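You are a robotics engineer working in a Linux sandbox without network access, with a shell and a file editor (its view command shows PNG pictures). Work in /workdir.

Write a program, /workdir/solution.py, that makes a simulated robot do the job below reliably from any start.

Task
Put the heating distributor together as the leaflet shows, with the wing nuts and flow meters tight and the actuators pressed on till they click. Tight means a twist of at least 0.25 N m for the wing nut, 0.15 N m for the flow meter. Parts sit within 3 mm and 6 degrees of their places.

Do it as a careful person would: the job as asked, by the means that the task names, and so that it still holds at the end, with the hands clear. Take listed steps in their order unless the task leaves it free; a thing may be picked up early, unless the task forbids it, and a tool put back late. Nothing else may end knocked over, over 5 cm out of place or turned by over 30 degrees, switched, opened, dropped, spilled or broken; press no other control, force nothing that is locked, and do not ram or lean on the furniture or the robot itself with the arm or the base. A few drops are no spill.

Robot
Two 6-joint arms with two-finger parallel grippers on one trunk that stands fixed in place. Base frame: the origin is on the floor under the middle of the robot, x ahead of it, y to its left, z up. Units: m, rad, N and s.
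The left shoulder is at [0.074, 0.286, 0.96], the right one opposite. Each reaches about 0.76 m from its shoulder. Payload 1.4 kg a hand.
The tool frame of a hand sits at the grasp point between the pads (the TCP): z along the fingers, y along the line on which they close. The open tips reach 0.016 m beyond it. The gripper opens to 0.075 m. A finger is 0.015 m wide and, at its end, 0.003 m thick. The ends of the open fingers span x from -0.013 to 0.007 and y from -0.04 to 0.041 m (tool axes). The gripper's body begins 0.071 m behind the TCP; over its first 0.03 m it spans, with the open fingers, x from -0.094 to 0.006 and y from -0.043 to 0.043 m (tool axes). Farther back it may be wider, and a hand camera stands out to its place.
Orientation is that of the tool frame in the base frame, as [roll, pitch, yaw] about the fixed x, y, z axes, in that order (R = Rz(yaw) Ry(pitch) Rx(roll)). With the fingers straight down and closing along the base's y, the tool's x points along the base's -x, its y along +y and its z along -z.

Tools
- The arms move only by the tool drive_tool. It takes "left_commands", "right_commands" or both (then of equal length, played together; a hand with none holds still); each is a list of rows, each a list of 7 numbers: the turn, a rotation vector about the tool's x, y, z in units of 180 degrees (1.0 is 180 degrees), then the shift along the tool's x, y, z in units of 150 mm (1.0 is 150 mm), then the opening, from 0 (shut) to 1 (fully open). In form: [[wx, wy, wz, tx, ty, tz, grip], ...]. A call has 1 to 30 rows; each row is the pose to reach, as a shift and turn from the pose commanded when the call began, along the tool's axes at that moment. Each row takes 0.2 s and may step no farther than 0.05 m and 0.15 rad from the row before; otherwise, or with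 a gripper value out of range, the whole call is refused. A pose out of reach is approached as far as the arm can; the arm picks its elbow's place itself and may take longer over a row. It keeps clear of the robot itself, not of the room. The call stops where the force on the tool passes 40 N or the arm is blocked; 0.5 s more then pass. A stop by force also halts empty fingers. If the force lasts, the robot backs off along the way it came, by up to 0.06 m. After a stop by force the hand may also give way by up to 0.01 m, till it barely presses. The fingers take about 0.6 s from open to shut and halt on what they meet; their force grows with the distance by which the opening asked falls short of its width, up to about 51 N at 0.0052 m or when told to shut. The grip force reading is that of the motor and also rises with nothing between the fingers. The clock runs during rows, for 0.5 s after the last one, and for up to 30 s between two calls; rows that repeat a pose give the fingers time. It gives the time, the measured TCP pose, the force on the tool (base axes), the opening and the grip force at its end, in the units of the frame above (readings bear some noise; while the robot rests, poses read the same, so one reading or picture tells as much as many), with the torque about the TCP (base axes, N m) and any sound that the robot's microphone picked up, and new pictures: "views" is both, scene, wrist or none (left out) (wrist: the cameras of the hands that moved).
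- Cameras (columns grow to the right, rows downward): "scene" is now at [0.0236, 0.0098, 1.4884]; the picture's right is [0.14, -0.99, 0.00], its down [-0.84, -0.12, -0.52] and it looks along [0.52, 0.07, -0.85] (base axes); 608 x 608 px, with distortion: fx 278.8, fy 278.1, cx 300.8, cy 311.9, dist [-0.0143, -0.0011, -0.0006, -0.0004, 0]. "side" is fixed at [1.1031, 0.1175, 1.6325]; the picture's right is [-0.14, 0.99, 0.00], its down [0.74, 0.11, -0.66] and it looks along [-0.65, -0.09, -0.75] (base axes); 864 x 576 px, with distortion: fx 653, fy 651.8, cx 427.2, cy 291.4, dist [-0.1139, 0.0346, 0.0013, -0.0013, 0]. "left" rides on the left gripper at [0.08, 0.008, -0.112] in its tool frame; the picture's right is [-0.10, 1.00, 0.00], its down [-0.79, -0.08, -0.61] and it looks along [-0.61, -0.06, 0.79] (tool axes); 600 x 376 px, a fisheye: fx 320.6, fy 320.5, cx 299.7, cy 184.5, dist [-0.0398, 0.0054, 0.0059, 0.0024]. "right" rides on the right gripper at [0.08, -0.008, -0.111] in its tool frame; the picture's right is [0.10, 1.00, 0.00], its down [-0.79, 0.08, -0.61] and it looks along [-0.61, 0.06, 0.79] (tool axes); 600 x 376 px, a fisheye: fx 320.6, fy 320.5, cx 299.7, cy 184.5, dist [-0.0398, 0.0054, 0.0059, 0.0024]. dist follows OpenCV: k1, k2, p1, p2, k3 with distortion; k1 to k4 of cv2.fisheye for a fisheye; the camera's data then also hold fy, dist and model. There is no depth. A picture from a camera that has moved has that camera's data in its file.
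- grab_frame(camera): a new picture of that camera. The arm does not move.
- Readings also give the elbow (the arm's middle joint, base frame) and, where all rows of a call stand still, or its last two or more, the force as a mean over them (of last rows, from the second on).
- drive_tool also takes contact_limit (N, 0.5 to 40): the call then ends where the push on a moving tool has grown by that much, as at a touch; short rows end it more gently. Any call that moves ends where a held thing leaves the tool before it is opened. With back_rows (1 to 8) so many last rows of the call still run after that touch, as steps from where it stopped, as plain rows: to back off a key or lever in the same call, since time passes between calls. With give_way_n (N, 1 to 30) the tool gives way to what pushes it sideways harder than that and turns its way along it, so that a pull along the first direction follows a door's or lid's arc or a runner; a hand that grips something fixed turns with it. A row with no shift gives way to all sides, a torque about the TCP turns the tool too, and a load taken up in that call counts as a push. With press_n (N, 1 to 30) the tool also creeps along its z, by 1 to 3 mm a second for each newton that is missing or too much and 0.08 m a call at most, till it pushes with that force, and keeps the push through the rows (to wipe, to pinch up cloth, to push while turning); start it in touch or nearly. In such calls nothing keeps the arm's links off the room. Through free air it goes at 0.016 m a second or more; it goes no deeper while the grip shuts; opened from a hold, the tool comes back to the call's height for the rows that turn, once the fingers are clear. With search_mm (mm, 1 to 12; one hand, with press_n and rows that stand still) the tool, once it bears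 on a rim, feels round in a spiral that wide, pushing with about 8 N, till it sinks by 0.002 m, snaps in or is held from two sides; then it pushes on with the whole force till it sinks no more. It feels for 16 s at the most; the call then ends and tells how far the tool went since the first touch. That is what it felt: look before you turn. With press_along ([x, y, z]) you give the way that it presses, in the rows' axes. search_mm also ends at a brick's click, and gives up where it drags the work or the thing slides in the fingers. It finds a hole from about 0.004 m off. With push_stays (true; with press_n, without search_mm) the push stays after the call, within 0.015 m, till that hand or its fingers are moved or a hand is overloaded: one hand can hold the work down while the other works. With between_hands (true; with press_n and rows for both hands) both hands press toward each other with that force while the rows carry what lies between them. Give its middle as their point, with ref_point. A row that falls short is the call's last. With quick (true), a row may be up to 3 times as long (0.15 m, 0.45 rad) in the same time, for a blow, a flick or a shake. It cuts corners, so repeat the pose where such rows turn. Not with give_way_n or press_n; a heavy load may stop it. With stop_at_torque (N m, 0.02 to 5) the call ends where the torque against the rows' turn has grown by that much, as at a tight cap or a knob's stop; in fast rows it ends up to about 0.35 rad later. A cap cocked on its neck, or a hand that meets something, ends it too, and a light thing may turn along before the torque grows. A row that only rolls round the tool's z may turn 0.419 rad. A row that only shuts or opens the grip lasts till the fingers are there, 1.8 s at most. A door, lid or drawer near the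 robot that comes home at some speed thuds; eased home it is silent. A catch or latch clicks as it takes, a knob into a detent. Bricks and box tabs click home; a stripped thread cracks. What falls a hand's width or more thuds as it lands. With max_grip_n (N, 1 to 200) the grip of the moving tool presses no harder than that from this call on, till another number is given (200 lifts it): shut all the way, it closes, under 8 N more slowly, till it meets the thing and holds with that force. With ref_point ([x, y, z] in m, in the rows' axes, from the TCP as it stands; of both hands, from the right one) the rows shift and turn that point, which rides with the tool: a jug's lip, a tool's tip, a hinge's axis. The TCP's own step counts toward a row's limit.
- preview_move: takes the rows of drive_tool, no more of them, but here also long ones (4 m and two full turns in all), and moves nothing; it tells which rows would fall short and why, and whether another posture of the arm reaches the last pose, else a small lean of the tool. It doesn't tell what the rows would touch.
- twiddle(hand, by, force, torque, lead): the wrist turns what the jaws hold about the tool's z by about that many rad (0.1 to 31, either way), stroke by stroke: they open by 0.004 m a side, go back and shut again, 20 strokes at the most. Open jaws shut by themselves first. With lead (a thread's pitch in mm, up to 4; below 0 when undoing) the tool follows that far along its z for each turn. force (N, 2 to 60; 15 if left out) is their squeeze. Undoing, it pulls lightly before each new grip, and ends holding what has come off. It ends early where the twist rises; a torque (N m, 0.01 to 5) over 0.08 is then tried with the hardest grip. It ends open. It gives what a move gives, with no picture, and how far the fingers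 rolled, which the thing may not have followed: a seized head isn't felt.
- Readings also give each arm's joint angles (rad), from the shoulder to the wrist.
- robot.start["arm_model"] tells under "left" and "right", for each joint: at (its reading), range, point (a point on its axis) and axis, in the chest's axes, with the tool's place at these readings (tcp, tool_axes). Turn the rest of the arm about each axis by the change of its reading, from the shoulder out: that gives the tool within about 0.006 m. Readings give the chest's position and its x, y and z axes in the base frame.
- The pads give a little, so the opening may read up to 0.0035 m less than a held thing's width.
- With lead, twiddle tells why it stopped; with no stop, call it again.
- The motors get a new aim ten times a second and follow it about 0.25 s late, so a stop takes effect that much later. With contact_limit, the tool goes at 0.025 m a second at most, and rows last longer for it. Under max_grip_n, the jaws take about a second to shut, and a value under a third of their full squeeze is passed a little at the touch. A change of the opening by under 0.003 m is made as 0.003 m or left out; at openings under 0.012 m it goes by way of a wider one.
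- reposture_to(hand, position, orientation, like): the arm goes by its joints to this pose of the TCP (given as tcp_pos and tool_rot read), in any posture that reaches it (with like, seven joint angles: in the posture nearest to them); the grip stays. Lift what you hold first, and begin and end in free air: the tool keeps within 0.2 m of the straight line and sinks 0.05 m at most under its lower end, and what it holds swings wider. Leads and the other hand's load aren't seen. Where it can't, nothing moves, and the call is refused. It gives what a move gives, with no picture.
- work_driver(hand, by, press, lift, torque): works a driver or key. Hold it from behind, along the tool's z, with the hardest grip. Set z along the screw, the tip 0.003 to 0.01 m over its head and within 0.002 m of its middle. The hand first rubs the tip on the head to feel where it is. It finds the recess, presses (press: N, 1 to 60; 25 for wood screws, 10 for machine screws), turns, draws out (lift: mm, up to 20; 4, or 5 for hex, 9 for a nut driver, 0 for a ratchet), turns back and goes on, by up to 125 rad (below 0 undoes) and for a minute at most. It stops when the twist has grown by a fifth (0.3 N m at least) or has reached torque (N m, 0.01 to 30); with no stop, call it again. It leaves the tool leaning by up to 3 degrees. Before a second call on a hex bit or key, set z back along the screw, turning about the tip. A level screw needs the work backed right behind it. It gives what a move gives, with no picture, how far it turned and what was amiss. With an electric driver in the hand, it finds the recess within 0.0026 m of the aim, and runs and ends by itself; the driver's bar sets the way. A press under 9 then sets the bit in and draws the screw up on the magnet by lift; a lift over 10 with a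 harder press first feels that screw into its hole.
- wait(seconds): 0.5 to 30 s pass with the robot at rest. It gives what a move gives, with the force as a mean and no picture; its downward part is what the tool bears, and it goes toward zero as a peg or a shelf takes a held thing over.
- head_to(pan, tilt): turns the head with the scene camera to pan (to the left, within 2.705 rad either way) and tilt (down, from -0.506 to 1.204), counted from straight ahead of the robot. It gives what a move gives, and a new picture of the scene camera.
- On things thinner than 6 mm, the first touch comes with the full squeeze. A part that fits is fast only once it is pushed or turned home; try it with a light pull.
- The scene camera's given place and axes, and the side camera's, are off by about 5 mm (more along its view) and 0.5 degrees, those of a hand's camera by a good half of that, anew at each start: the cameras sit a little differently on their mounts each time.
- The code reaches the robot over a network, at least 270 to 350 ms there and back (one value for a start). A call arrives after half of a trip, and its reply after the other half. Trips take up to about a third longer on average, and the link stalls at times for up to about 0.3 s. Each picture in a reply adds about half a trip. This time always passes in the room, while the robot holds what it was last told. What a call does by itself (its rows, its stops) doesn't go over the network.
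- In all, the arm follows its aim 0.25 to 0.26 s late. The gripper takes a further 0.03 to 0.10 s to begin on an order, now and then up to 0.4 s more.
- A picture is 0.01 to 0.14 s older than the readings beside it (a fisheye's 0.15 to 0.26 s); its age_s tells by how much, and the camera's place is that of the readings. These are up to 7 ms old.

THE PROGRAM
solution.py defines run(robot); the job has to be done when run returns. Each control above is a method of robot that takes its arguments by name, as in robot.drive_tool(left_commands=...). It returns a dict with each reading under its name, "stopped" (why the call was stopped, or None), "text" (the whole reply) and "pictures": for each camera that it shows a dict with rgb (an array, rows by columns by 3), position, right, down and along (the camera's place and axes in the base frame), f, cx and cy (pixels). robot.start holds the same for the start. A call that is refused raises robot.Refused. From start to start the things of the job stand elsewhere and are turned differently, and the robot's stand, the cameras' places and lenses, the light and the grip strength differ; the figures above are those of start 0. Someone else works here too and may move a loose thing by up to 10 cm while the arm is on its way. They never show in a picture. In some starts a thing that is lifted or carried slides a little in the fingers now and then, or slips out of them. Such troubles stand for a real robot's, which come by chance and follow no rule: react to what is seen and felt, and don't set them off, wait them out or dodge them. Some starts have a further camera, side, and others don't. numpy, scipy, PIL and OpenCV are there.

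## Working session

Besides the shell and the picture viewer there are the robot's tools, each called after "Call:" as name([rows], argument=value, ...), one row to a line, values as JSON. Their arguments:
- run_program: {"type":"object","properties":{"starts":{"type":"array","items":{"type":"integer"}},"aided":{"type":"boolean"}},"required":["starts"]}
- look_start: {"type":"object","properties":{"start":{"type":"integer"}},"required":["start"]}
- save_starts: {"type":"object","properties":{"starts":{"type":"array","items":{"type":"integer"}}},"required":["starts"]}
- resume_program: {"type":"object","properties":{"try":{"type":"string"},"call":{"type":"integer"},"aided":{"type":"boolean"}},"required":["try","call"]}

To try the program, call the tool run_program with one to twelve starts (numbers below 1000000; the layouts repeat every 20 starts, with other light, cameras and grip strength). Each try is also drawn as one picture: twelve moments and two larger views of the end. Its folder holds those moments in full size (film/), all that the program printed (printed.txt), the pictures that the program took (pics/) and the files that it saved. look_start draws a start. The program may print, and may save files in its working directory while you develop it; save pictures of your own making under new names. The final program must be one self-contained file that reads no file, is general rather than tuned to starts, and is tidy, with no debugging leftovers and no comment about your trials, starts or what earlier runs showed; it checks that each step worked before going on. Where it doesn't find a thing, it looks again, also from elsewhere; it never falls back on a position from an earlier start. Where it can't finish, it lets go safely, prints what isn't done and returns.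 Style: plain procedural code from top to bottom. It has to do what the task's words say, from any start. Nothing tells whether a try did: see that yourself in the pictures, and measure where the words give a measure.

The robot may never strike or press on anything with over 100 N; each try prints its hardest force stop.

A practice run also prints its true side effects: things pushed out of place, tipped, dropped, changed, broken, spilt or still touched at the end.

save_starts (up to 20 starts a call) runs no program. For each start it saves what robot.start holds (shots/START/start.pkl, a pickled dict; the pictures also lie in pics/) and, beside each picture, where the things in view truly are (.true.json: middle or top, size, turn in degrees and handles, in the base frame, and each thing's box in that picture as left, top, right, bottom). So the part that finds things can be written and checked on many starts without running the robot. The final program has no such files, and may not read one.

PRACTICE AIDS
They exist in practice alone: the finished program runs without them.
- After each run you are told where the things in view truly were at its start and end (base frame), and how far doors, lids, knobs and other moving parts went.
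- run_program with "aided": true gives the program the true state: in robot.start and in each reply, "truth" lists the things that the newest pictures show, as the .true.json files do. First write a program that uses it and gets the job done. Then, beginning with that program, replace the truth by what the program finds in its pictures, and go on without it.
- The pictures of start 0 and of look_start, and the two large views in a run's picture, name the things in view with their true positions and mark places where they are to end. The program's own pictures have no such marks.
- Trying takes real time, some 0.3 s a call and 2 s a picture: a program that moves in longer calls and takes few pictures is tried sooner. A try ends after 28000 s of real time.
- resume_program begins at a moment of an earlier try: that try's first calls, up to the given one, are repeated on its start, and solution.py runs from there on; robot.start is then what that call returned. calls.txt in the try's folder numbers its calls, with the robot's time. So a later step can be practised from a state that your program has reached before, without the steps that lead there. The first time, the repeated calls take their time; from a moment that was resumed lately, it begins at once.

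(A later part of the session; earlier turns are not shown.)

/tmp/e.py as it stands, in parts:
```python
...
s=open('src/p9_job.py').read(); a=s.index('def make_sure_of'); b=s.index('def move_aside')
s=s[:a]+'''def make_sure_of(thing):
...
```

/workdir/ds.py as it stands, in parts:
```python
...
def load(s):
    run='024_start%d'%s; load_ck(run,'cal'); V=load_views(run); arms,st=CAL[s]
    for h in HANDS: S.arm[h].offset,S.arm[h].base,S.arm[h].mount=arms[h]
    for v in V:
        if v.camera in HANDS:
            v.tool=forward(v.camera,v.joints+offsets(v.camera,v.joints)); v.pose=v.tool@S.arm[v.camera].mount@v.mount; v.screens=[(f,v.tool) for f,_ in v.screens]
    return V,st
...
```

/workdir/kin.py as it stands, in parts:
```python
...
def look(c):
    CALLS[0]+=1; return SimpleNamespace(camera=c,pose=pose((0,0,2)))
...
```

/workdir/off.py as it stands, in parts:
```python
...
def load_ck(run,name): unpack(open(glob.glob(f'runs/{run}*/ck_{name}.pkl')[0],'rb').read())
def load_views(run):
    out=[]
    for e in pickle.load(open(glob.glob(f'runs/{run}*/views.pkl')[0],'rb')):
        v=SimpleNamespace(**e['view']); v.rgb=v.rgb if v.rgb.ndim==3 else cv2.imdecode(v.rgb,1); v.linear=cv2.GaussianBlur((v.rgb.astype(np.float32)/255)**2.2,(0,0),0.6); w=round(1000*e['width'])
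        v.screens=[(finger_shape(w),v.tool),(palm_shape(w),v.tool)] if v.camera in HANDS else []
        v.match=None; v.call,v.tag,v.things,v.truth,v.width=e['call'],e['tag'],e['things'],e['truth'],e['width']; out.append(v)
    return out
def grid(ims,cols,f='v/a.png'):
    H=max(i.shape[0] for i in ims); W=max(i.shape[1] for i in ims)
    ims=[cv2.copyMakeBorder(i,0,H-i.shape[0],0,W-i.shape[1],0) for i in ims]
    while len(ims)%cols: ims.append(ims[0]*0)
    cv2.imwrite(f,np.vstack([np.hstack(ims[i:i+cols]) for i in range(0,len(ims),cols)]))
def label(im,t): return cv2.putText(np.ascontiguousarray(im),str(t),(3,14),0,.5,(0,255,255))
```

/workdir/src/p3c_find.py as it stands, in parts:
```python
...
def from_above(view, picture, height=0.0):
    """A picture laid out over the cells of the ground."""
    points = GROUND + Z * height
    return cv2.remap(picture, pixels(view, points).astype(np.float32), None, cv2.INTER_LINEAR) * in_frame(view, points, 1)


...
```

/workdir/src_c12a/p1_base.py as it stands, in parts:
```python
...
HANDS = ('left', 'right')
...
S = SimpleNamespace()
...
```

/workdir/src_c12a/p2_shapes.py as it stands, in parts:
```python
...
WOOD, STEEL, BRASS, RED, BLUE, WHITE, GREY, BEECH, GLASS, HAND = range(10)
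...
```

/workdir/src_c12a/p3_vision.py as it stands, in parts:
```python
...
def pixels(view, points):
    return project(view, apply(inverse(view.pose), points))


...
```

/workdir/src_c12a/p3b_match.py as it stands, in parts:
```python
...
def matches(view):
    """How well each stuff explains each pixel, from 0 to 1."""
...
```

View /workdir/v/a.png

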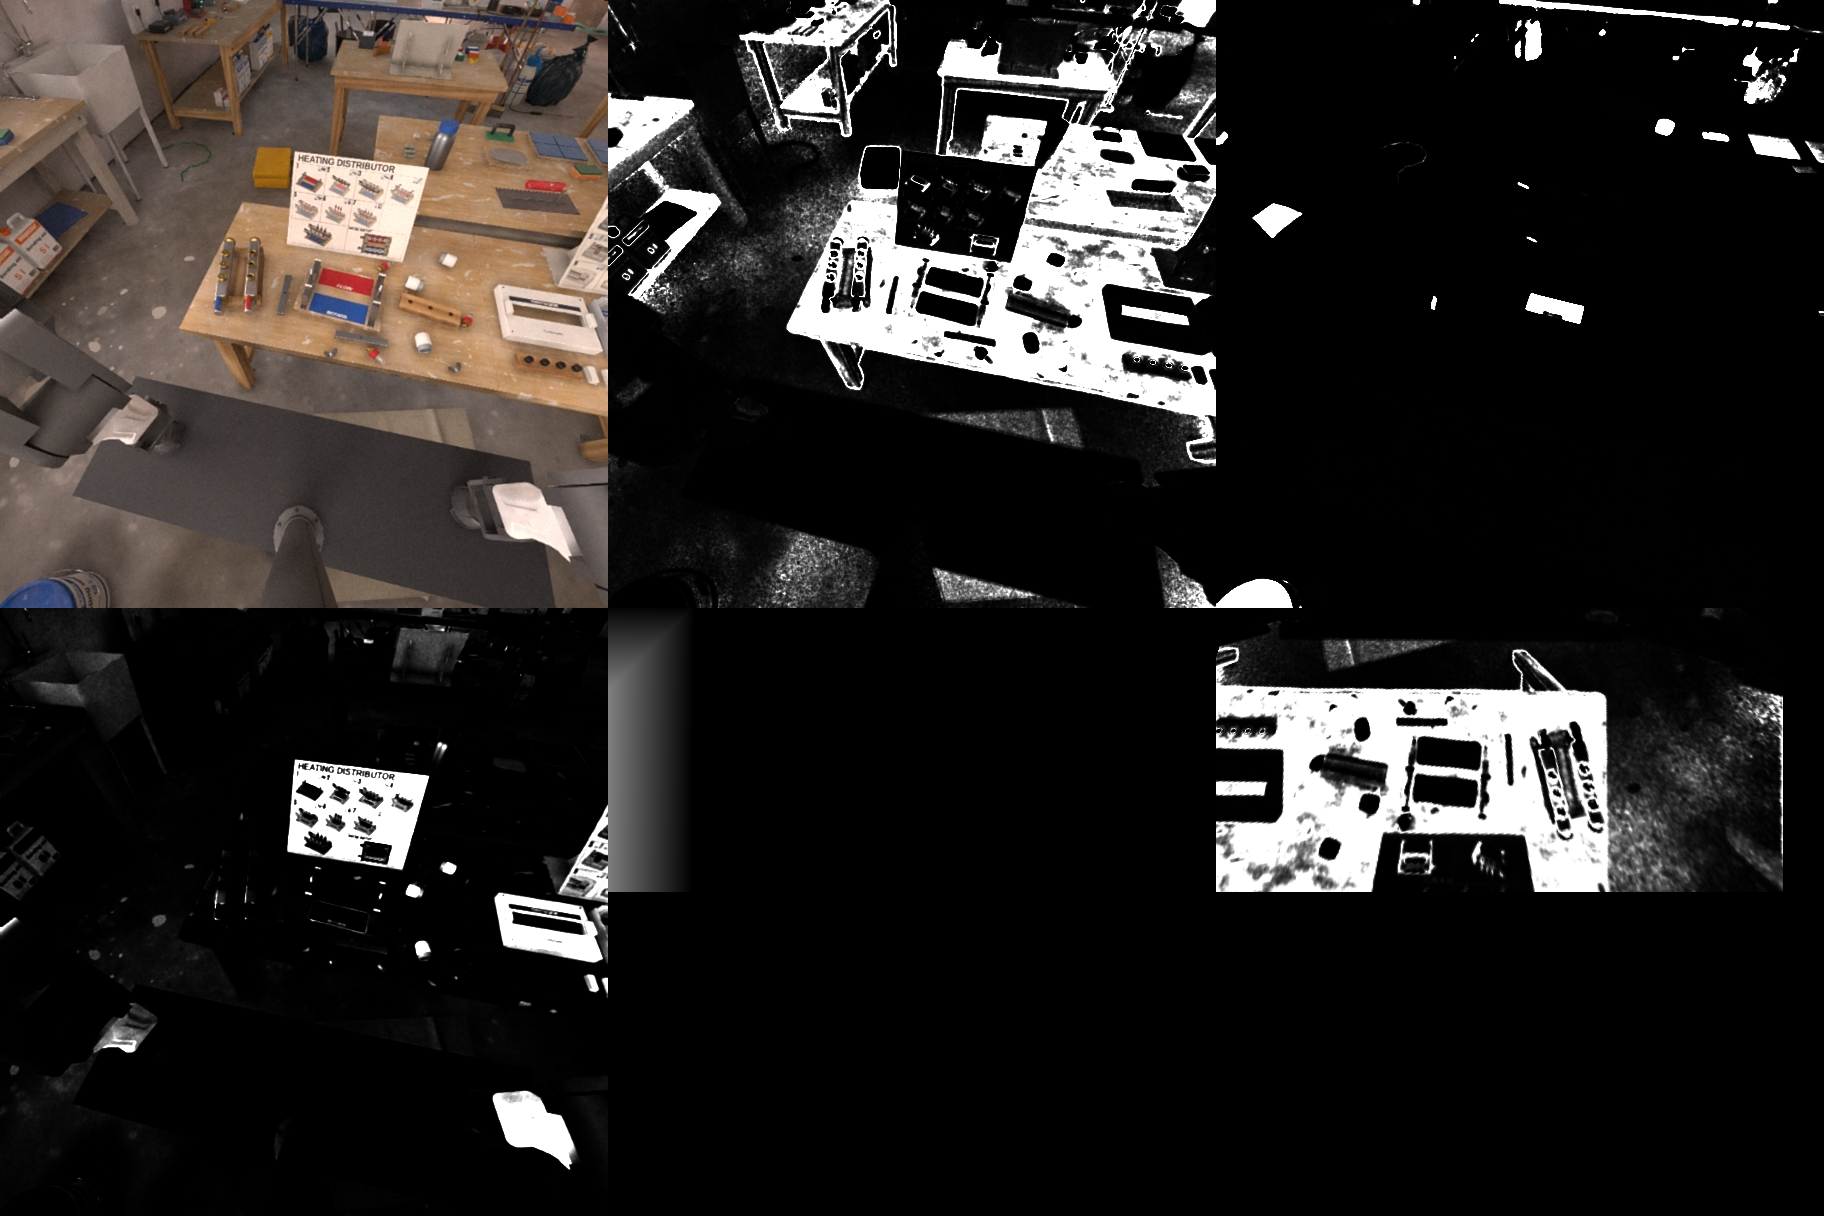

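Call:
save_starts(starts=[400,401,402,403,404,405,406,407,408,409,410,411,412,413,414,415,416,417,418,419])

```text
shots/400: start.pkl, pics/000_scene.true.json, pics/000_right.true.json, pics/000_left.true.json, pics/000_side.true.json
shots/401: start.pkl, pics/000_scene.true.json, pics/000_right.true.json, pics/000_left.true.json, pics/000_side.true.json
shots/402: start.pkl, pics/000_scene.true.json, pics/000_right.true.json, pics/000_left.true.json, pics/000_side.true.json
shots/403: start.pkl, pics/000_scene.true.json, pics/000_right.true.json, pics/000_left.true.json, pics/000_side.true.json
shots/404: start.pkl, pics/000_scene.true.json, pics/000_right.true.json, pics/000_left.true.json, pics/000_side.true.json
shots/405: start.pkl, pics/000_scene.true.json, pics/000_right.true.json, pics/000_left.true.json, pics/000_side.true.json
shots/406: start.pkl, pics/000_scene.true.json, pics/000_right.true.json, pics/000_left.true.json, pics/000_side.true.json
shots/407: start.pkl, pics/000_scene.true.json, pics/000_right.true.json, pics/000_left.true.json, pics/000_side.true.json
shots/408: start.pkl, pics/000_scene.true.json, pics/000_right.true.json, pics/000_left.true.json, pics/000_side.true.json
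shots/409: start.pkl, pics/000_scene.true.json, pics/000_right.true.json, pics/000_left.true.json, pics/000_side.true.json
shots/410: start.pkl, pics/000_scene.true.json, pics/000_right.true.json, pics/000_left.true.json, pics/000_side.true.json
shots/411: start.pkl, pics/000_scene.true.json, pics/000_right.true.json, pics/000_left.true.json, pics/000_side.true.json
shots/412: start.pkl, pics/000_scene.true.json, pics/000_right.true.json, pics/000_left.true.json, pics/000_side.true.json
shots/413: start.pkl, pics/000_scene.true.json, pics/000_right.true.json, pics/000_left.true.json, pics/000_side.true.json
shots/414: start.pkl, pics/000_scene.true.json, pics/000_right.true.json, pics/000_left.true.json, pics/000_side.true.json
shots/415: start.pkl, pics/000_scene.true.json, pics/000_right.true.json, pics/000_left.true.json, pics/000_side.true.json
shots/416: start.pkl, pics/000_scene.true.json, pics/000_right.true.json, pics/000_left.true.json, pics/000_side.true.json
shots/417: start.pkl, pics/000_scene.true.json, pics/000_right.true.json, pics/000_left.true.json, pics/000_side.true.json
shots/418: start.pkl, pics/000_scene.true.json, pics/000_right.true.json, pics/000_left.true.json, pics/000_side.true.json
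shots/419: start.pkl, pics/000_scene.true.json, pics/000_right.true.json, pics/000_left.true.json, pics/000_side.true.json
```

Call:
save_starts(starts=[420,421,422,423,424,425,426,427,428,429,430,431,432,433,434,435,436,437,438,439])

```text
shots/420: start.pkl, pics/000_scene.true.json, pics/000_right.true.json, pics/000_left.true.json, pics/000_side.true.json
shots/421: start.pkl, pics/000_scene.true.json, pics/000_right.true.json, pics/000_left.true.json, pics/000_side.true.json
shots/422: start.pkl, pics/000_scene.true.json, pics/000_right.true.json, pics/000_left.true.json, pics/000_side.true.json
shots/423: start.pkl, pics/000_scene.true.json, pics/000_right.true.json, pics/000_left.true.json, pics/000_side.true.json
shots/424: start.pkl, pics/000_scene.true.json, pics/000_right.true.json, pics/000_left.true.json, pics/000_side.true.json
shots/425: start.pkl, pics/000_scene.true.json, pics/000_right.true.json, pics/000_left.true.json, pics/000_side.true.json
shots/426: start.pkl, pics/000_scene.true.json, pics/000_right.true.json, pics/000_left.true.json, pics/000_side.true.json
shots/427: start.pkl, pics/000_scene.true.json, pics/000_right.true.json, pics/000_left.true.json, pics/000_side.true.json
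shots/428: start.pkl, pics/000_scene.true.json, pics/000_right.true.json, pics/000_left.true.json, pics/000_side.true.json
shots/429: start.pkl, pics/000_scene.true.json, pics/000_right.true.json, pics/000_left.true.json, pics/000_side.true.json
shots/430: start.pkl, pics/000_scene.true.json, pics/000_right.true.json, pics/000_left.true.json, pics/000_side.true.json
shots/431: start.pkl, pics/000_scene.true.json, pics/000_right.true.json, pics/000_left.true.json, pics/000_side.true.json
shots/432: start.pkl, pics/000_scene.true.json, pics/000_right.true.json, pics/000_left.true.json, pics/000_side.true.json
shots/433: start.pkl, pics/000_scene.true.json, pics/000_right.true.json, pics/000_left.true.json, pics/000_side.true.json
shots/434: start.pkl, pics/000_scene.true.json, pics/000_right.true.json, pics/000_left.true.json, pics/000_side.true.json
shots/435: start.pkl, pics/000_scene.true.json, pics/000_right.true.json, pics/000_left.true.json, pics/000_side.true.json
shots/436: start.pkl, pics/000_scene.true.json, pics/000_right.true.json, pics/000_left.true.json, pics/000_side.true.json
shots/437: start.pkl, pics/000_scene.true.json, pics/000_right.true.json, pics/000_left.true.json, pics/000_side.true.json
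shots/438: start.pkl, pics/000_scene.true.json, pics/000_right.true.json, pics/000_left.true.json, pics/000_side.true.json
shots/439: start.pkl, pics/000_scene.true.json, pics/000_right.true.json, pics/000_left.true.json, pics/000_side.true.json
```

Call:
save_starts(starts=[440,441,442,443,444,445,446,447,448,449,450,451,452,453,454,455,456,457,458,308])

```text
shots/440: start.pkl, pics/000_scene.true.json, pics/000_right.true.json, pics/000_left.true.json, pics/000_side.true.json
shots/441: start.pkl, pics/000_scene.true.json, pics/000_right.true.json, pics/000_left.true.json, pics/000_side.true.json
shots/442: start.pkl, pics/000_scene.true.json, pics/000_right.true.json, pics/000_left.true.json, pics/000_side.true.json
shots/443: start.pkl, pics/000_scene.true.json, pics/000_right.true.json, pics/000_left.true.json, pics/000_side.true.json
shots/444: start.pkl, pics/000_scene.true.json, pics/000_right.true.json, pics/000_left.true.json, pics/000_side.true.json
shots/445: start.pkl, pics/000_scene.true.json, pics/000_right.true.json, pics/000_left.true.json, pics/000_side.true.json
shots/446: start.pkl, pics/000_scene.true.json, pics/000_right.true.json, pics/000_left.true.json, pics/000_side.true.json
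shots/447: start.pkl, pics/000_scene.true.json, pics/000_right.true.json, pics/000_left.true.json, pics/000_side.true.json
shots/448: start.pkl, pics/000_scene.true.json, pics/000_right.true.json, pics/000_left.true.json, pics/000_side.true.json
shots/449: start.pkl, pics/000_scene.true.json, pics/000_right.true.json, pics/000_left.true.json, pics/000_side.true.json
shots/450: start.pkl, pics/000_scene.true.json, pics/000_right.true.json, pics/000_left.true.json, pics/000_side.true.json
shots/451: start.pkl, pics/000_scene.true.json, pics/000_right.true.json, pics/000_left.true.json, pics/000_side.true.json
shots/452: start.pkl, pics/000_scene.true.json, pics/000_right.true.json, pics/000_left.true.json, pics/000_side.true.json
shots/453: start.pkl, pics/000_scene.true.json, pics/000_right.true.json, pics/000_left.true.json, pics/000_side.true.json
shots/454: start.pkl, pics/000_scene.true.json, pics/000_right.true.json, pics/000_left.true.json, pics/000_side.true.json
shots/455: start.pkl, pics/000_scene.true.json, pics/000_right.true.json, pics/000_left.true.json, pics/000_side.true.json
shots/456: start.pkl, pics/000_scene.true.json, pics/000_right.true.json, pics/000_left.true.json, pics/000_side.true.json
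shots/457: start.pkl, pics/000_scene.true.json, pics/000_right.true.json, pics/000_left.true.json, pics/000_side.true.json
shots/458: start.pkl, pics/000_scene.true.json, pics/000_right.true.json, pics/000_left.true.json, pics/000_side.true.json
shots/308: start.pkl, pics/000_scene.true.json, pics/000_right.true.json, pics/000_left.true.json, pics/000_side.true.json
```

```bash
cd /workdir && cat >> off.py <<'EOF'
def scene_view(f):
    import json
    j=json.load(open(f+'.json')); j['rgb']=cv2.imread(f+'.png')[:,:,::-1].copy()
    class R:
        def grab_frame(s,camera): return {'pictures':{'scene':j}}
    S.robot=R(); S.head=np.eye(4); S.balance={}; return look('scene')
def head_files():
    out=[]
    for r in sorted(glob.glob('runs/0[2-9]*_start*')):
        fs=sorted(glob.glob(r+'/pics/00[5-9]_scene.png')+glob.glob(r+'/pics/01[0-2]_scene.png'))
        if len(fs)>=2 and not any(r.split('_')[1]==o.split('/')[1].split('_')[1] for o in out): out.append(fs[1][:-4])
    return out
EOF
cat > t_tab.py <<'EOF'
exec(open("off.py").read())
import sys
say=lambda *a:None
load_ck('047_start307','cal'); S.things=[]
F=head_files()+sorted(f[:-4] for f in glob.glob('shots/*/pics/000_scene.png'))
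print(len(head_files()),len(F))
W=[]
for f in F:
    v=scene_view(f); W.append((f,from_above(v,matches(v)[WOOD]).astype(np.float16),S.balance['scene'],from_above(v,v.rgb[:,:,1].astype(np.float32)).astype(np.uint8)))
pickle.dump(W,open('woods.pkl','wb'))
B=np.array([w[2] for w in W]); print(B.min(0),B.max(0),B.mean(0),B.std(0))
grid([label(cv2.cvtColor(cv2.resize(np.uint8(255*w[1].astype(float)),None,fx=.33,fy=.33,interpolation=cv2.INTER_AREA),8),w[0].split('/')[1][-4:]) for w in W],10)
EOF
OMP_NUM_THREADS=1 python3 t_tab.py | cut -c1-300
```

```text
40 120
[ 0.0736 -0.2727  4.4494] [ 0.2307 -0.1753  4.9772] [ 0.1396 -0.2276  4.7355] [0.0327 0.0238 0.0934]
```

View /workdir/v/a.png

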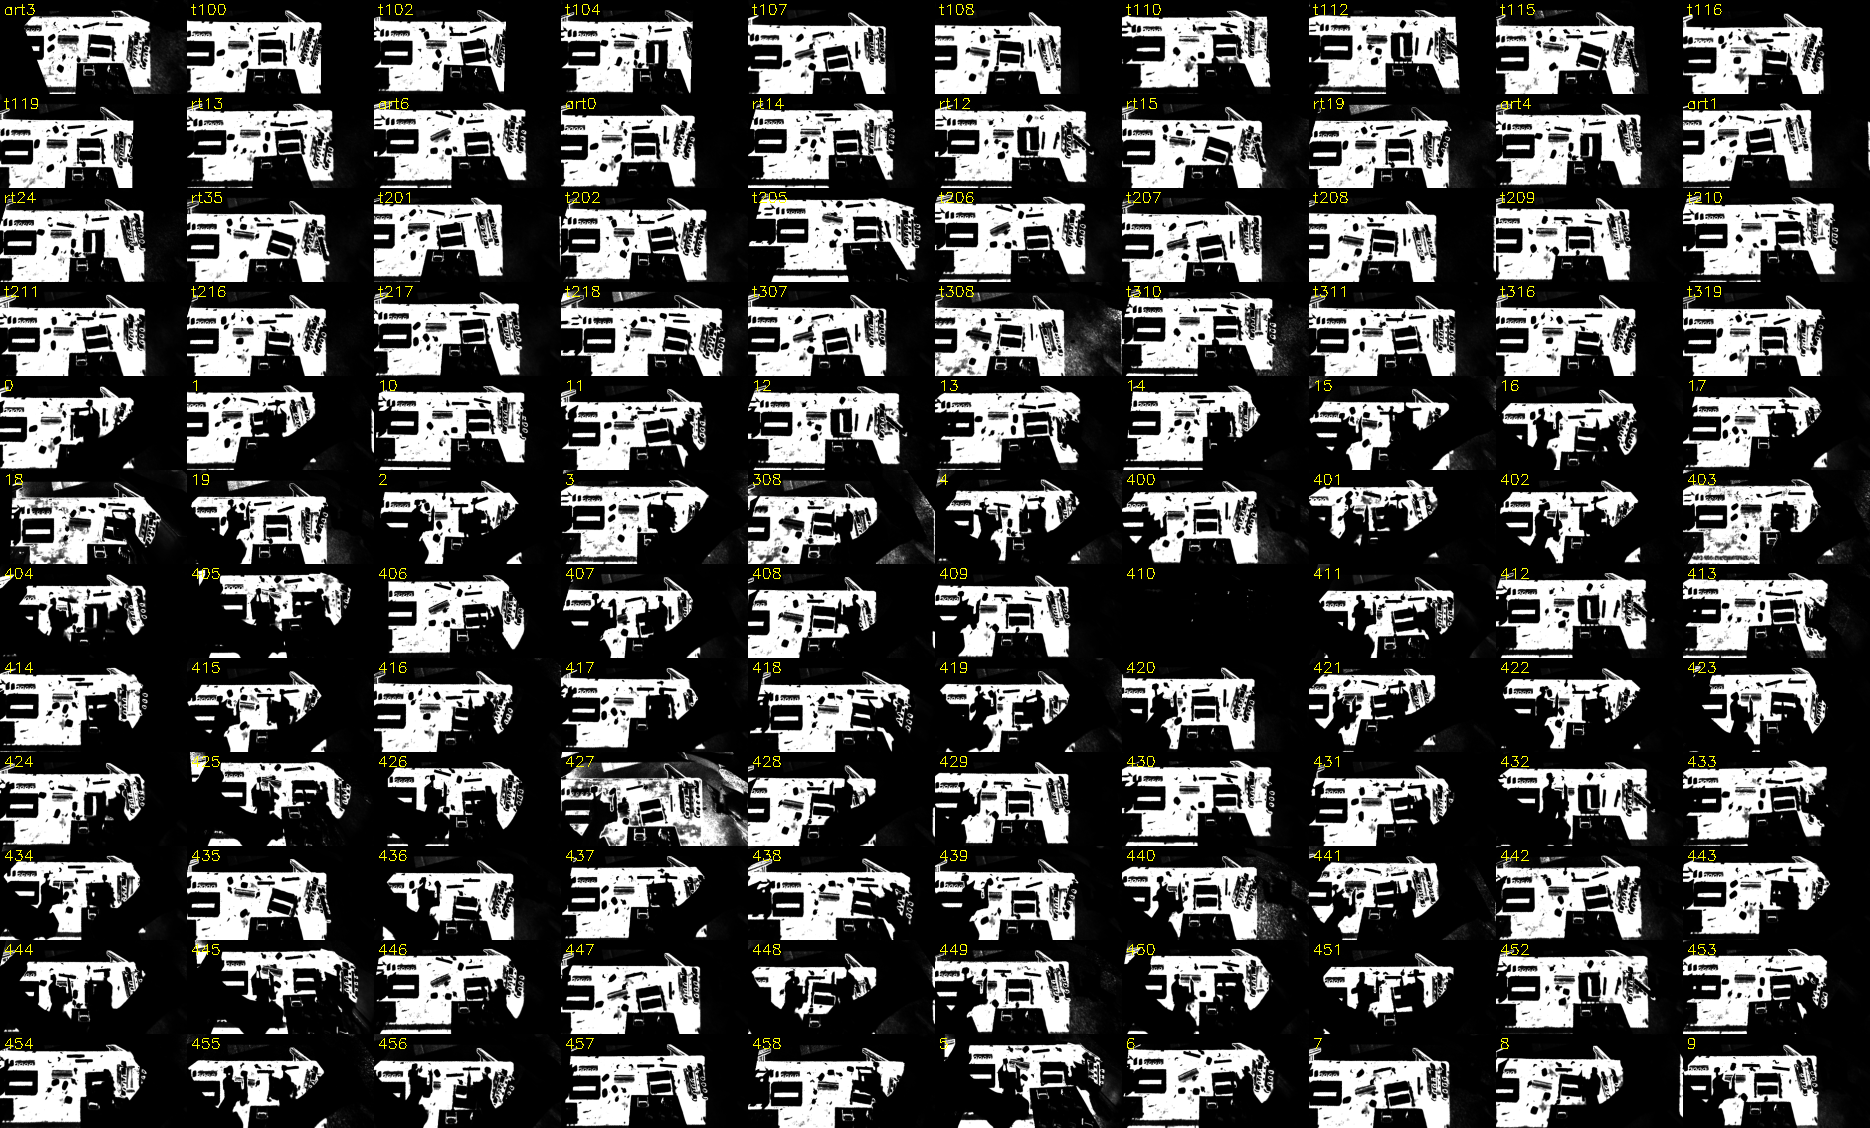

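```bash
cd /workdir && cat > t_tab2.py <<'EOF'
exec(open("off.py").read())
W=pickle.load(open('woods.pkl','rb'))
for w in W:
    if w[0].split('/')[1] in('410','427','308','403','18','440','400'): print(w[0],w[2])
grid([cv2.imread('shots/%d/pics/000_scene.png'%k) for k in(410,427,403)]+[cv2.imread('shots/%d/pics/000_left.png'%k) for k in(410,427,403)],3)
EOF
OMP_NUM_THREADS=1 python3 t_tab2.py | cut -c1-300
```

```text
shots/18/pics/000_scene [ 0.1498 -0.2725  4.7337]
shots/308/pics/000_scene [ 0.2301 -0.2419  4.8182]
shots/400/pics/000_scene [ 0.1912 -0.2377  4.7699]
shots/403/pics/000_scene [ 0.2232 -0.2479  4.6952]
shots/410/pics/000_scene [ 0.0916 -0.2342  4.4494]
shots/427/pics/000_scene [ 0.1606 -0.239   4.6799]
shots/440/pics/000_scene [ 0.1321 -0.2655  4.664 ]
```

View /workdir/v/a.png

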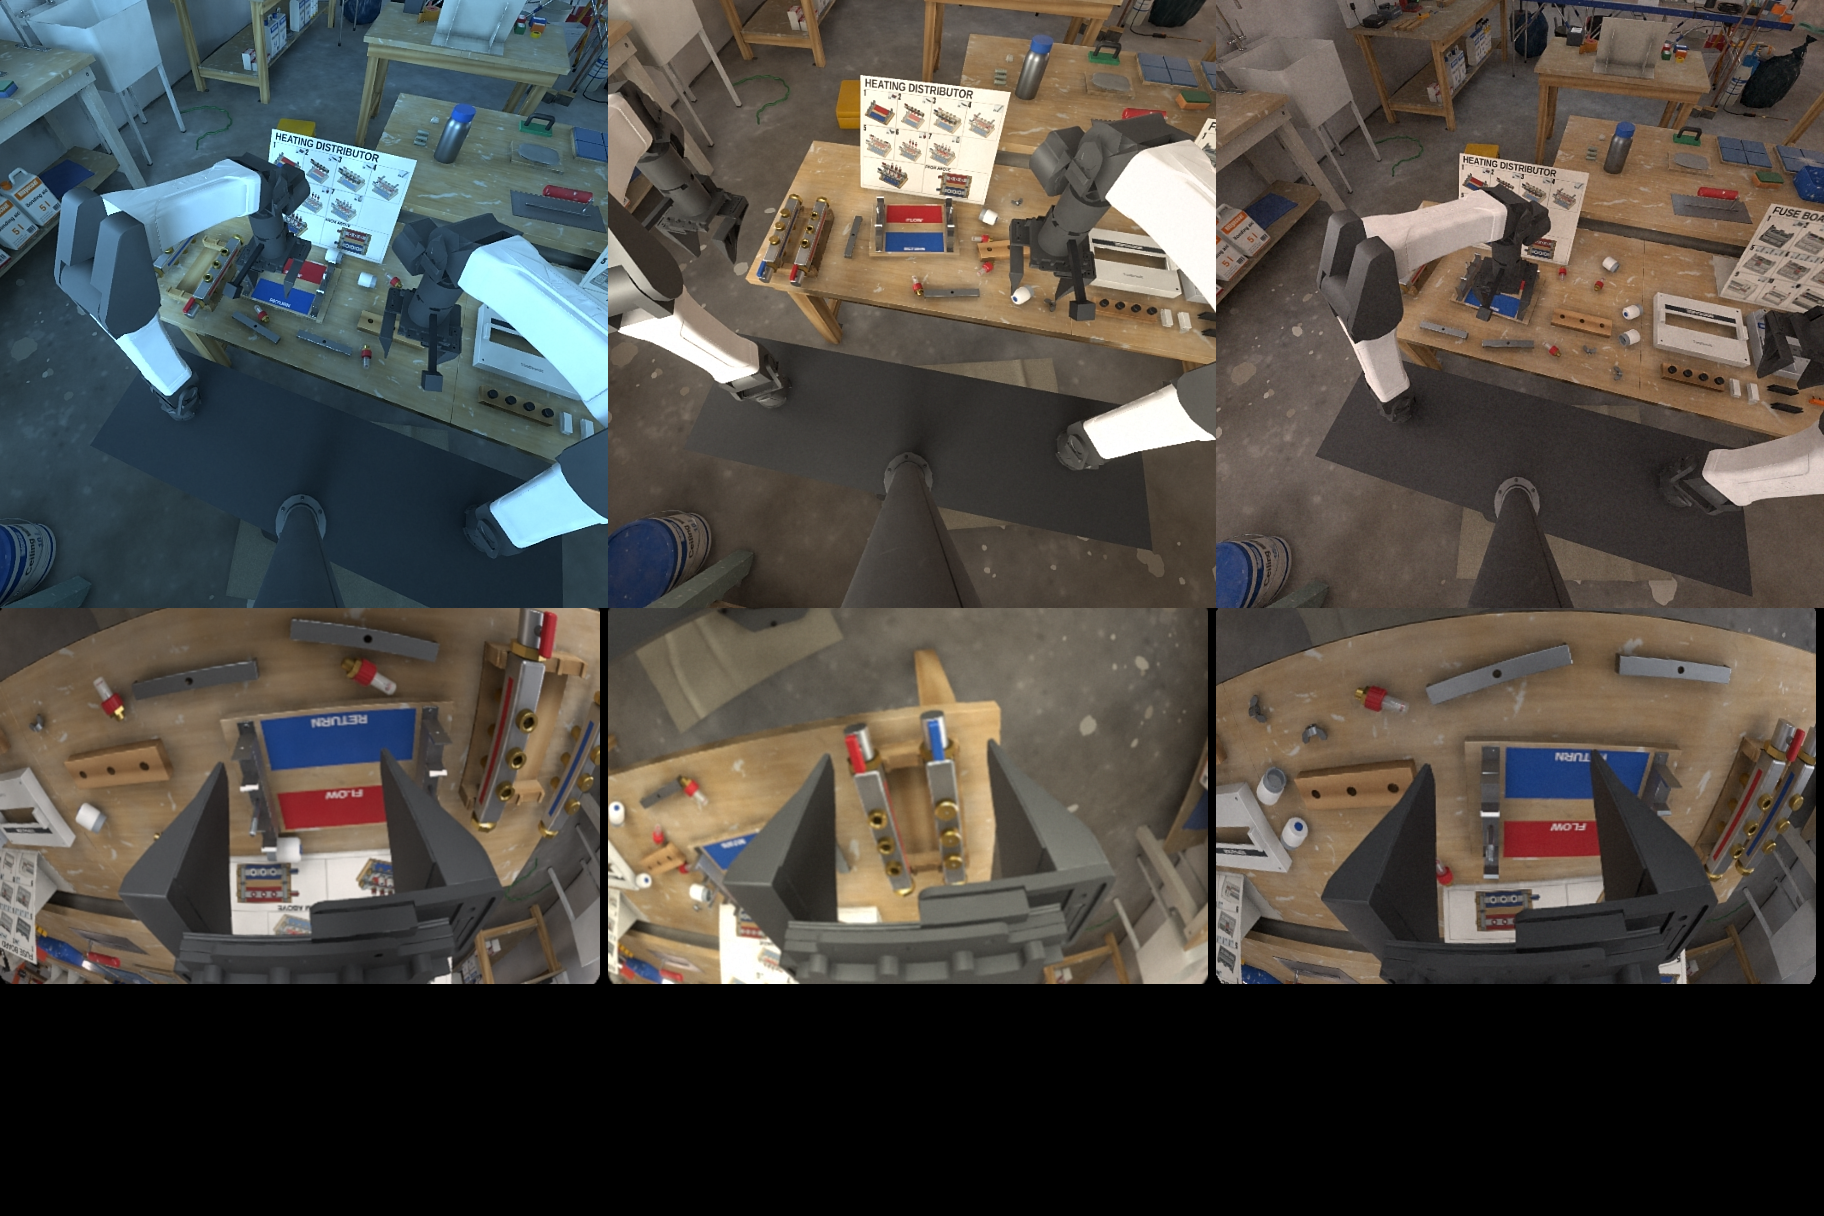

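```bash
cd /workdir && sed -n 60,196p src/p3_vision.py
```

```text
    flat = undistort(at.reshape(-1, 1, 2), matrix, np.array(lens['dist'], float)).reshape(at.shape)
    return unit(np.concatenate([flat, np.ones_like(flat[..., :1])], -1)) @ view.pose[:3, :3].T


def cast(scene, origin, directions):
    """Distance to and stuff of what rays hit first among (shape, pose) pairs; wood where they hit nothing."""
    nearest, stuff = np.full(len(directions), np.inf), np.full(len(directions), WOOD)
    for form, where in scene:
        start, along = apply(inverse(where), origin), directions @ where[:3, :3] + 1e-12
        ends = np.sort([(form.low - start) / along, (form.high - start) / along], axis=0)
        near = np.nonzero(ends[0].max(1) <= ends[1].min(1))[0]
        slope = along[near] @ form.planes[:, :3].T + 1e-15
        meet = -(form.planes[:, :3] @ start + form.planes[:, 3]) / slope
        enter = np.maximum.reduceat(np.where(slope < 0, meet, -np.inf), form.first, axis=1)
        leave = np.minimum.reduceat(np.where(slope > 0, meet, np.inf), form.first, axis=1)
        enter[(enter > leave) | (enter < 0)] = np.inf
        hit = enter.min(1) < nearest[near]
        nearest[near[hit]], stuff[near[hit]] = enter.min(1)[hit], form.stuff[enter.argmin(1)[hit]]
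    return nearest, stuff


def tints(rgb):
    level = np.log(rgb + 10.0)
    return np.stack([level[..., 0] - level[..., 1], level[..., 2] - level[..., 1], level[..., 1]], -1)


# ---------------------------------------------------------------- fitting a shape's outline to a picture

def outline(view, form, where, others):
    """Visible edge samples between two stuffs: the samples, stuff inside and outside, and the way outwards."""
    edges = form.edges
    sight = edges[:, :3] - apply(inverse(where), view.pose[:3, 3])
    rim = ((sight * edges[:, 6:9]).sum(1) < 0) != ((sight * edges[:, 9:]).sum(1) < 0)
    rim &= in_frame(view, apply(where, edges[:, :3]))
    edges, sight, own = edges[rim], sight[rim], form.edge_stuff[rim]
    distance = np.linalg.norm(sight, axis=1)
    out = unit(np.cross(sight, edges[:, 3:6]))
    out *= np.sign((out * (edges[:, 6:9] + edges[:, 9:])).sum(1) + 1e-9)[:, None]
    probes = np.vstack([unit(sight) + out * k / view.lens['f'] for k in (-0.05, -1.5, 1.5)])
    depth, stuff = cast([(form, where)] + others, view.pose[:3, 3], unit(probes) @ where[:3, :3].T)
    depth, stuff = depth.reshape(3, -1), stuff.reshape(3, -1)
    seen = (depth[0] > distance - 0.002) & (depth[2] > distance - 0.004)
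    seen &= (stuff[0] == own) & (stuff[1] == own) & (stuff[2] != own)
    return edges[seen], own[seen], stuff[2, seen], out[seen]


def find_edges(view, form, where, others, reach):
    """For each outline sample: how the pose moves it, how far off the picture's edge is, and how clear it is."""
    edges, inner, outer, out = outline(view, form, where, others)
    if not len(edges):
        return np.zeros((0, 6)), np.zeros(0), np.zeros(0)
    relative = inverse(view.pose) @ where
    local = apply(relative, edges[:, :3])
    at = project(view, local)
    flow = np.stack([(project(view, local + 1e-5 * relative[:3, k]) - at) / 1e-5 for k in range(3)], -1)
    along = unit(np.einsum('nij,nj->ni', flow, edges[:, 3:6]))
    normal = along[:, ::-1] * [1, -1]
    normal *= np.sign(np.einsum('ni,nij,nj->n', normal, flow, out))[:, None]
    pull = np.einsum('ni,nij->nj', normal, flow)
    steps = np.arange(-reach - 2, reach + 2.1, 0.5)
    line = at[:, None] + steps[:, None] * normal[:, None]
    profile = np.mean([cv2.remap(view.linear, (line + k * along[:, None]).astype(np.float32), None, cv2.INTER_LINEAR,
                                 borderMode=cv2.BORDER_REPLICATE) for k in (-1, 0, 1)], axis=0)
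    shown = 255 * profile ** (1 / 2.2)
    tint, contrast = tints(shown), TINT[inner] - TINT[outer]
    weight = contrast / (SPREAD[inner] ** 2 + SPREAD[outer] ** 2)
    likeness = np.einsum('nsk,nk->ns', tint[:, :-8] - tint[:, 8:], weight / (weight * contrast).sum(1)[:, None])
    slope = np.linalg.norm(profile[:, 5:-3] - profile[:, 3:-5], axis=2)
    sharp = np.linalg.norm(shown[:, 5:-3] - shown[:, 3:-5], axis=2)
    peak = (slope[:, 1:-1] >= slope[:, :-2]) & (slope[:, 1:-1] > slope[:, 2:])
    clear = (np.clip((likeness - 0.15) / 0.4, 0, 1) * sharp / (sharp + 8))[:, 1:-1] * peak
    rows, best = np.arange(len(edges)), (clear * np.exp(-0.5 * (steps[5:-5] / reach) ** 2)).argmax(1)
    a, b, c = (slope[rows, best + k] for k in range(3))
    off = steps[5:-5][best] + 0.5 * np.clip(0.5 * (a - c) / np.minimum(a - 2 * b + c, -1e-6), -1, 1)
    return np.hstack([pull, np.cross(edges[:, :3], pull)]), off, clear[rows, best]


def fit(sightings, guess, doubt, reaches=(10, 7, 5, 3, 2, 2)):
    """Refine a pose. A sighting is (view, shape, shape's pose relative to the fitted one, things in the way).

    `doubt` is the spread of the guess along and about its own axes; the whole outline may also look a little fat
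    or lean. Gives the pose, the share and number of outline samples that agree, and the pose's covariance.
    """
    where, prior = guess, np.diag(1 / np.square([*doubt, 0.7]))
    for reach in reaches:
        parts = []
        for view, form, relative, others in sightings:
            motion, off, clear = find_edges(view, form, where @ relative, others, reach)
            pull = motion[:, :3] @ relative[:3, :3].T
            turn = motion[:, 3:] @ relative[:3, :3].T + np.cross(relative[:3, 3], pull)
            parts.append(np.column_stack([pull, turn, np.ones(len(off)), off, clear]))
        parts = np.vstack(parts)
        motion, off, clear = parts[:, :7], parts[:, 7], parts[:, 8]
        step, strayed = np.zeros(7), np.r_[to_vector(inverse(guess) @ where), 0]
        for scale in np.geomspace(reach, max(0.5, reach / 5), 6):
            weight = clear / (1 + ((off - motion @ step) / scale) ** 2) ** 2 / max(1, reach / 3) ** 2
            information = motion.T @ (motion * weight[:, None]) + prior
            step = np.linalg.solve(information, motion.T @ (weight * off) - prior @ strayed)
        where = where @ from_vector(step[:6])
    hits = ((np.abs(off - motion @ step) < 1) & (clear > 0.2)).sum()
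    return SimpleNamespace(pose=where, share=hits / max(1, len(off)), hits=hits, spread=np.linalg.inv(information)[:6, :6], fat=step[6])


def scene_around(view, *left_out):
    """What may hide a thing or lie behind it in a view."""
    return view.screens + [(thing.shape, thing.pose) for thing in S.things if thing not in left_out]


def fit_thing(view, thing, doubt, reaches=(10, 7, 5, 3, 2, 2), guess=None):
    sighting = (view, thing.shape, np.eye(4), scene_around(view, thing))
    return fit([sighting], thing.pose if guess is None else guess, doubt, reaches)


def find_rim(view, where, radius, reach):
    """Where the rim round a pose's z axis is seen, as a shift along its x and y within `reach`, and how clearly."""
    angles = np.linspace(0, 2 * np.pi, 36, endpoint=False)
    circle = radius * np.column_stack([np.cos(angles), np.sin(angles), 0 * angles])
    shifts = np.stack(np.meshgrid(*[np.arange(-r, r + 1e-6, 0.00025) for r in reach], [0]), -1).reshape(-1, 1, 3)
    rim = pixels(view, apply(where, shifts + circle))
    normal = unit(np.roll(rim, 1, 1) - np.roll(rim, -1, 1))[..., ::-1] * [1, -1]
    shown = np.log(view.linear + 0.003).mean(2)
    inner, outer = [cv2.remap(shown, (rim + side * normal).astype(np.float32), None, cv2.INTER_LINEAR) for side in (-1.1, 1.1)]
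    step = np.abs(ndimage.uniform_filter1d(outer - inner, 3, axis=1, mode='wrap'))
    clear = (step / (step + 0.3)).mean(1)
    return shifts[clear.argmax(), 0], clear.max()


def centred(view, kind, where):
    """A strap's outline tells little about its place along its length: shift its pose to where its hole is seen."""
    facing = unit(view.pose[:3, 3] - where[:3, 3]) @ where[:3, 2]
    if kind != 'strap' or abs(facing) < 0.35:
        return where
    step, clear = find_rim(view, where @ pose(Z * (0.015 if facing > 0 else 0.012)), 0.0047, (0.001, 0.016))
    say('rim', mm(step), round(float(clear), 2))
    return where @ pose(step * (clear > (0.38 if abs(step[1]) < 0.004 else 0.45)))
```

```bash
cd /workdir && cat > t_wb.py <<'EOF'
exec(open("off.py").read())
import json
def lt(p): l=np.log(np.median(p.reshape(-1,3),0)+1e-3); return np.array([l[0]-l[1],l[2]-l[1],l[1]])
R={'left':[],'right':[],'scene':[]}
for d in sorted(glob.glob('shots/*')):
    for cam in R:
        rgb=cv2.imread(d+'/pics/000_%s.png'%cam)[:,:,::-1].astype(float)
        if cam=='scene':
            v=scene_view(d+'/pics/000_scene'); at=pixels(v,np.array([(x,y,.87) for x in np.arange(.08,.13,.01) for y in np.arange(-.15,.15,.01)])).round().astype(int)
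            ref=rgb[at[:,1],at[:,0]]
        else: ref=rgb[345:370,200:400]
        n=lt(ref); t=np.log(cv2.blur(rgb,(3,3))+1)[::3,::3].reshape(-1,3); t=np.c_[t[:,0]-t[:,1],t[:,2]-t[:,1],t[:,1]]-n
        w=t[(np.abs(t[:,:2]-[.16,-.26])<[.1,.1]).all(1)]
        R[cam].append(np.r_[int(d[6:]),n,np.median(w,0),len(w),lt(rgb)-n])
for cam,A in R.items():
    A=np.array(A); print(cam,'mean',A.mean(0).round(3)[1:],'\n  std',A.std(0).round(3)[1:],'\n  min',A.min(0).round(3)[1:],'\n  max',A.max(0).round(3)[1:])
    k=np.argsort(-np.linalg.norm(A[:,1:3]-A[:,1:3].mean(0),axis=1))[:5]; print(A[k].round(2))
EOF
OMP_NUM_THREADS=1 python3 t_wb.py | cut -c1-300
```

```text
left mean [  -0.032    0.024    4.058    0.171   -0.257    0.678 8238.288    0.114   -0.115    0.398] 
  std [   0.038    0.04     0.197    0.013    0.01     0.125 1725.698    0.038    0.036    0.141] 
  min [  -0.13    -0.09     3.584    0.137   -0.285    0.374 5057.       0.04    -0.212    0.048] 
  max [    0.057     0.109     4.533     0.198    -0.237     0.909 11260.        0.203    -0.04      0.673]
[[  427.       0.01    -0.09     4.53     0.17    -0.25     0.42  5299.       0.06    -0.08     0.09]
 [    8.      -0.13     0.09     4.3      0.19    -0.25     0.57  7713.       0.1     -0.08     0.23]
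 [   14.      -0.1      0.11     4.11     0.17    -0.26     0.63 11090.       0.17    -0.17     0.47]
 [  417.      -0.12     0.09     4.52     0.18    -0.25     0.46  9085.       0.12    -0.1      0.26]
 [   19.       0.04    -0.06     3.95     0.17    -0.26     0.55  5480.       0.08    -0.08     0.06]]
right mean [  -0.026    0.02     3.915    0.17    -0.259    0.776 8678.362    0.12    -0.158    0.573] 
  std [   0.045    0.044    0.171    0.013    0.009    0.14  1271.748    0.035    0.045    0.155] 
  min [  -0.137   -0.08     3.466    0.138   -0.282    0.394 6183.       0.041   -0.239    0.235] 
  max [    0.091     0.13      4.22      0.205    -0.236     1.142 11403.        0.195    -0.067     0.891]
[[ 452.      0.09   -0.05    4.14    0.16   -0.24    0.59 8694.      0.13   -0.14    0.46]
 [ 410.     -0.14    0.08    3.85    0.2    -0.28    0.52 9611.      0.2    -0.19    0.34]
 [ 422.      0.08   -0.02    3.85    0.14   -0.28    0.86 8439.      0.08   -0.17    0.66]
 [ 431.     -0.06    0.13    3.58    0.16   -0.28    0.86 7128.      0.09   -0.15    0.58]
 [ 437.      0.06   -0.06    3.97    0.16   -0.25    0.85 8264.      0.11   -0.14    0.53]]
scene mean [  -0.028    0.046    3.815    0.163   -0.267    0.819 7396.538    0.068   -0.112    0.499] 
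  std [   0.067    0.049    0.137    0.013    0.009    0.084 1073.91     0.019    0.02     0.1  ] 
  min [  -0.465   -0.069    3.497    0.131   -0.287    0.574 4851.       0.025   -0.163    0.253] 
  max [    0.105     0.264     4.111     0.195    -0.244     0.999 10290.        0.132    -0.056     0.722]
[[ 410.     -0.47    0.26    3.76    0.19   -0.24    1.   7792.      0.13   -0.11    0.54]
 [ 403.      0.11   -0.02    3.81    0.15   -0.27    0.81 7200.      0.05   -0.1     0.54]
 [ 308.      0.1    -0.02    3.91    0.16   -0.27    0.83 6678.      0.08   -0.11    0.52]
 [  18.      0.04   -0.07    3.81    0.14   -0.27    0.93 8645.      0.04   -0.1     0.52]
 [ 427.      0.04   -0.06    3.89    0.17   -0.27    0.89 6200.      0.07   -0.09    0.48]]
```

```bash
cd /workdir && cat > t_wb2.py <<'EOF'
exec(open("off.py").read())
def lt(p): l=np.log(np.median(p.reshape(-1,3),0)+1e-3); return np.array([l[0]-l[1],l[2]-l[1],l[1]])
for r in('046_start201','046_start207','046_start216','046_start218','047_start310'):
    V=load_views(r)
    for cam in HANDS:
        A=[]
        for v in V:
            if v.camera!=cam: continue
            rgb=v.rgb.astype(float); n=lt(rgb[345:370,200:400]); t=np.log(cv2.blur(rgb,(3,3))+1)[::3,::3].reshape(-1,3); t=np.c_[t[:,0]-t[:,1],t[:,2]-t[:,1],t[:,1]]-n
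            w=t[(np.abs(t[:,:2]-[.16,-.26])<[.1,.1]).all(1)]
            A.append(np.r_[n,np.median(w,0)+n,np.median(w,0),len(w)])
        A=np.array(A); print(r,cam,len(A),'mean',A.mean(0).round(2),'std',A.std(0).round(3),'ptp',np.ptp(A,axis=0).round(2)[[0,1,6,7]],A[:,-1].min())
EOF
OMP_NUM_THREADS=1 python3 t_wb2.py | cut -c1-330
```

```text
046_start201 left 68 mean [   0.02    0.      3.78    0.18   -0.26    4.71    0.16   -0.26    0.92 7201.03] std [   0.01     0.009    0.112    0.007    0.013    0.099    0.013    0.012    0.104 2405.67 ] ptp [0.06 0.06 0.08 0.06] 2471.0
046_start201 right 80 mean [   0.02   -0.01    3.4     0.17   -0.26    4.6     0.16   -0.25    1.21 8505.31] std [   0.038    0.033    0.275    0.01     0.02     0.207    0.032    0.026    0.217 3342.015] ptp [0.17 0.16 0.12 0.11] 118.0
046_start207 left 52 mean [   0.02    0.04    3.73    0.17   -0.22    4.64    0.16   -0.25    0.91 6437.75] std [   0.017    0.019    0.136    0.01     0.017    0.093    0.016    0.012    0.109 2575.872] ptp [0.07 0.1  0.07 0.05] 1726.0
046_start207 right 67 mean [   0.05   -0.01    3.58    0.19   -0.26    4.61    0.15   -0.25    1.03 9453.43] std [   0.029    0.026    0.288    0.012    0.021    0.067    0.023    0.019    0.269 2301.385] ptp [0.11 0.12 0.09 0.1 ] 1382.0
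046_start216 left 157 mean [  -0.06    0.04    3.66    0.1    -0.21    4.68    0.16   -0.25    1.02 5316.28] std [   0.029    0.025    0.222    0.01     0.018    0.108    0.026    0.023    0.228 3368.74 ] ptp [0.14 0.12 0.12 0.1 ] 315.0
046_start216 right 48 mean [  -0.05    0.02    3.51    0.13   -0.23    4.59    0.17   -0.26    1.08 9243.12] std [   0.029    0.026    0.294    0.01     0.017    0.083    0.025    0.026    0.268 2686.655] ptp [0.15 0.12 0.13 0.11] 1871.0
046_start218 left 134 mean [  -0.02   -0.07    3.83    0.15   -0.33    4.69    0.16   -0.26    0.86 5985.46] std [   0.016    0.016    0.175    0.011    0.02     0.18     0.019    0.021    0.196 3120.627] ptp [0.09 0.09 0.09 0.1 ] 1009.0
046_start218 right 34 mean [  -0.02   -0.07    4.03    0.14   -0.31    4.91    0.15   -0.25    0.87 8160.47] std [   0.035    0.042    0.236    0.031    0.039    0.096    0.019    0.022    0.173 4056.141] ptp [0.13 0.15 0.1  0.1 ] 938.0
047_start310 left 16 mean [  -0.09    0.01    4.26    0.08   -0.24    4.78    0.17   -0.25    0.52 6942.62] std [   0.007    0.008    0.14     0.01     0.012    0.137    0.01     0.015    0.13  1906.517] ptp [0.03 0.02 0.04 0.07] 4357.0
047_start310 right 32 mean [  -0.05   -0.02    3.84    0.11   -0.25    4.6     0.16   -0.23    0.76 7220.5 ] std [   0.04     0.054    0.305    0.039    0.046    0.194    0.025    0.028    0.188 4437.121] ptp [0.16 0.17 0.11 0.14] 504.0
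```

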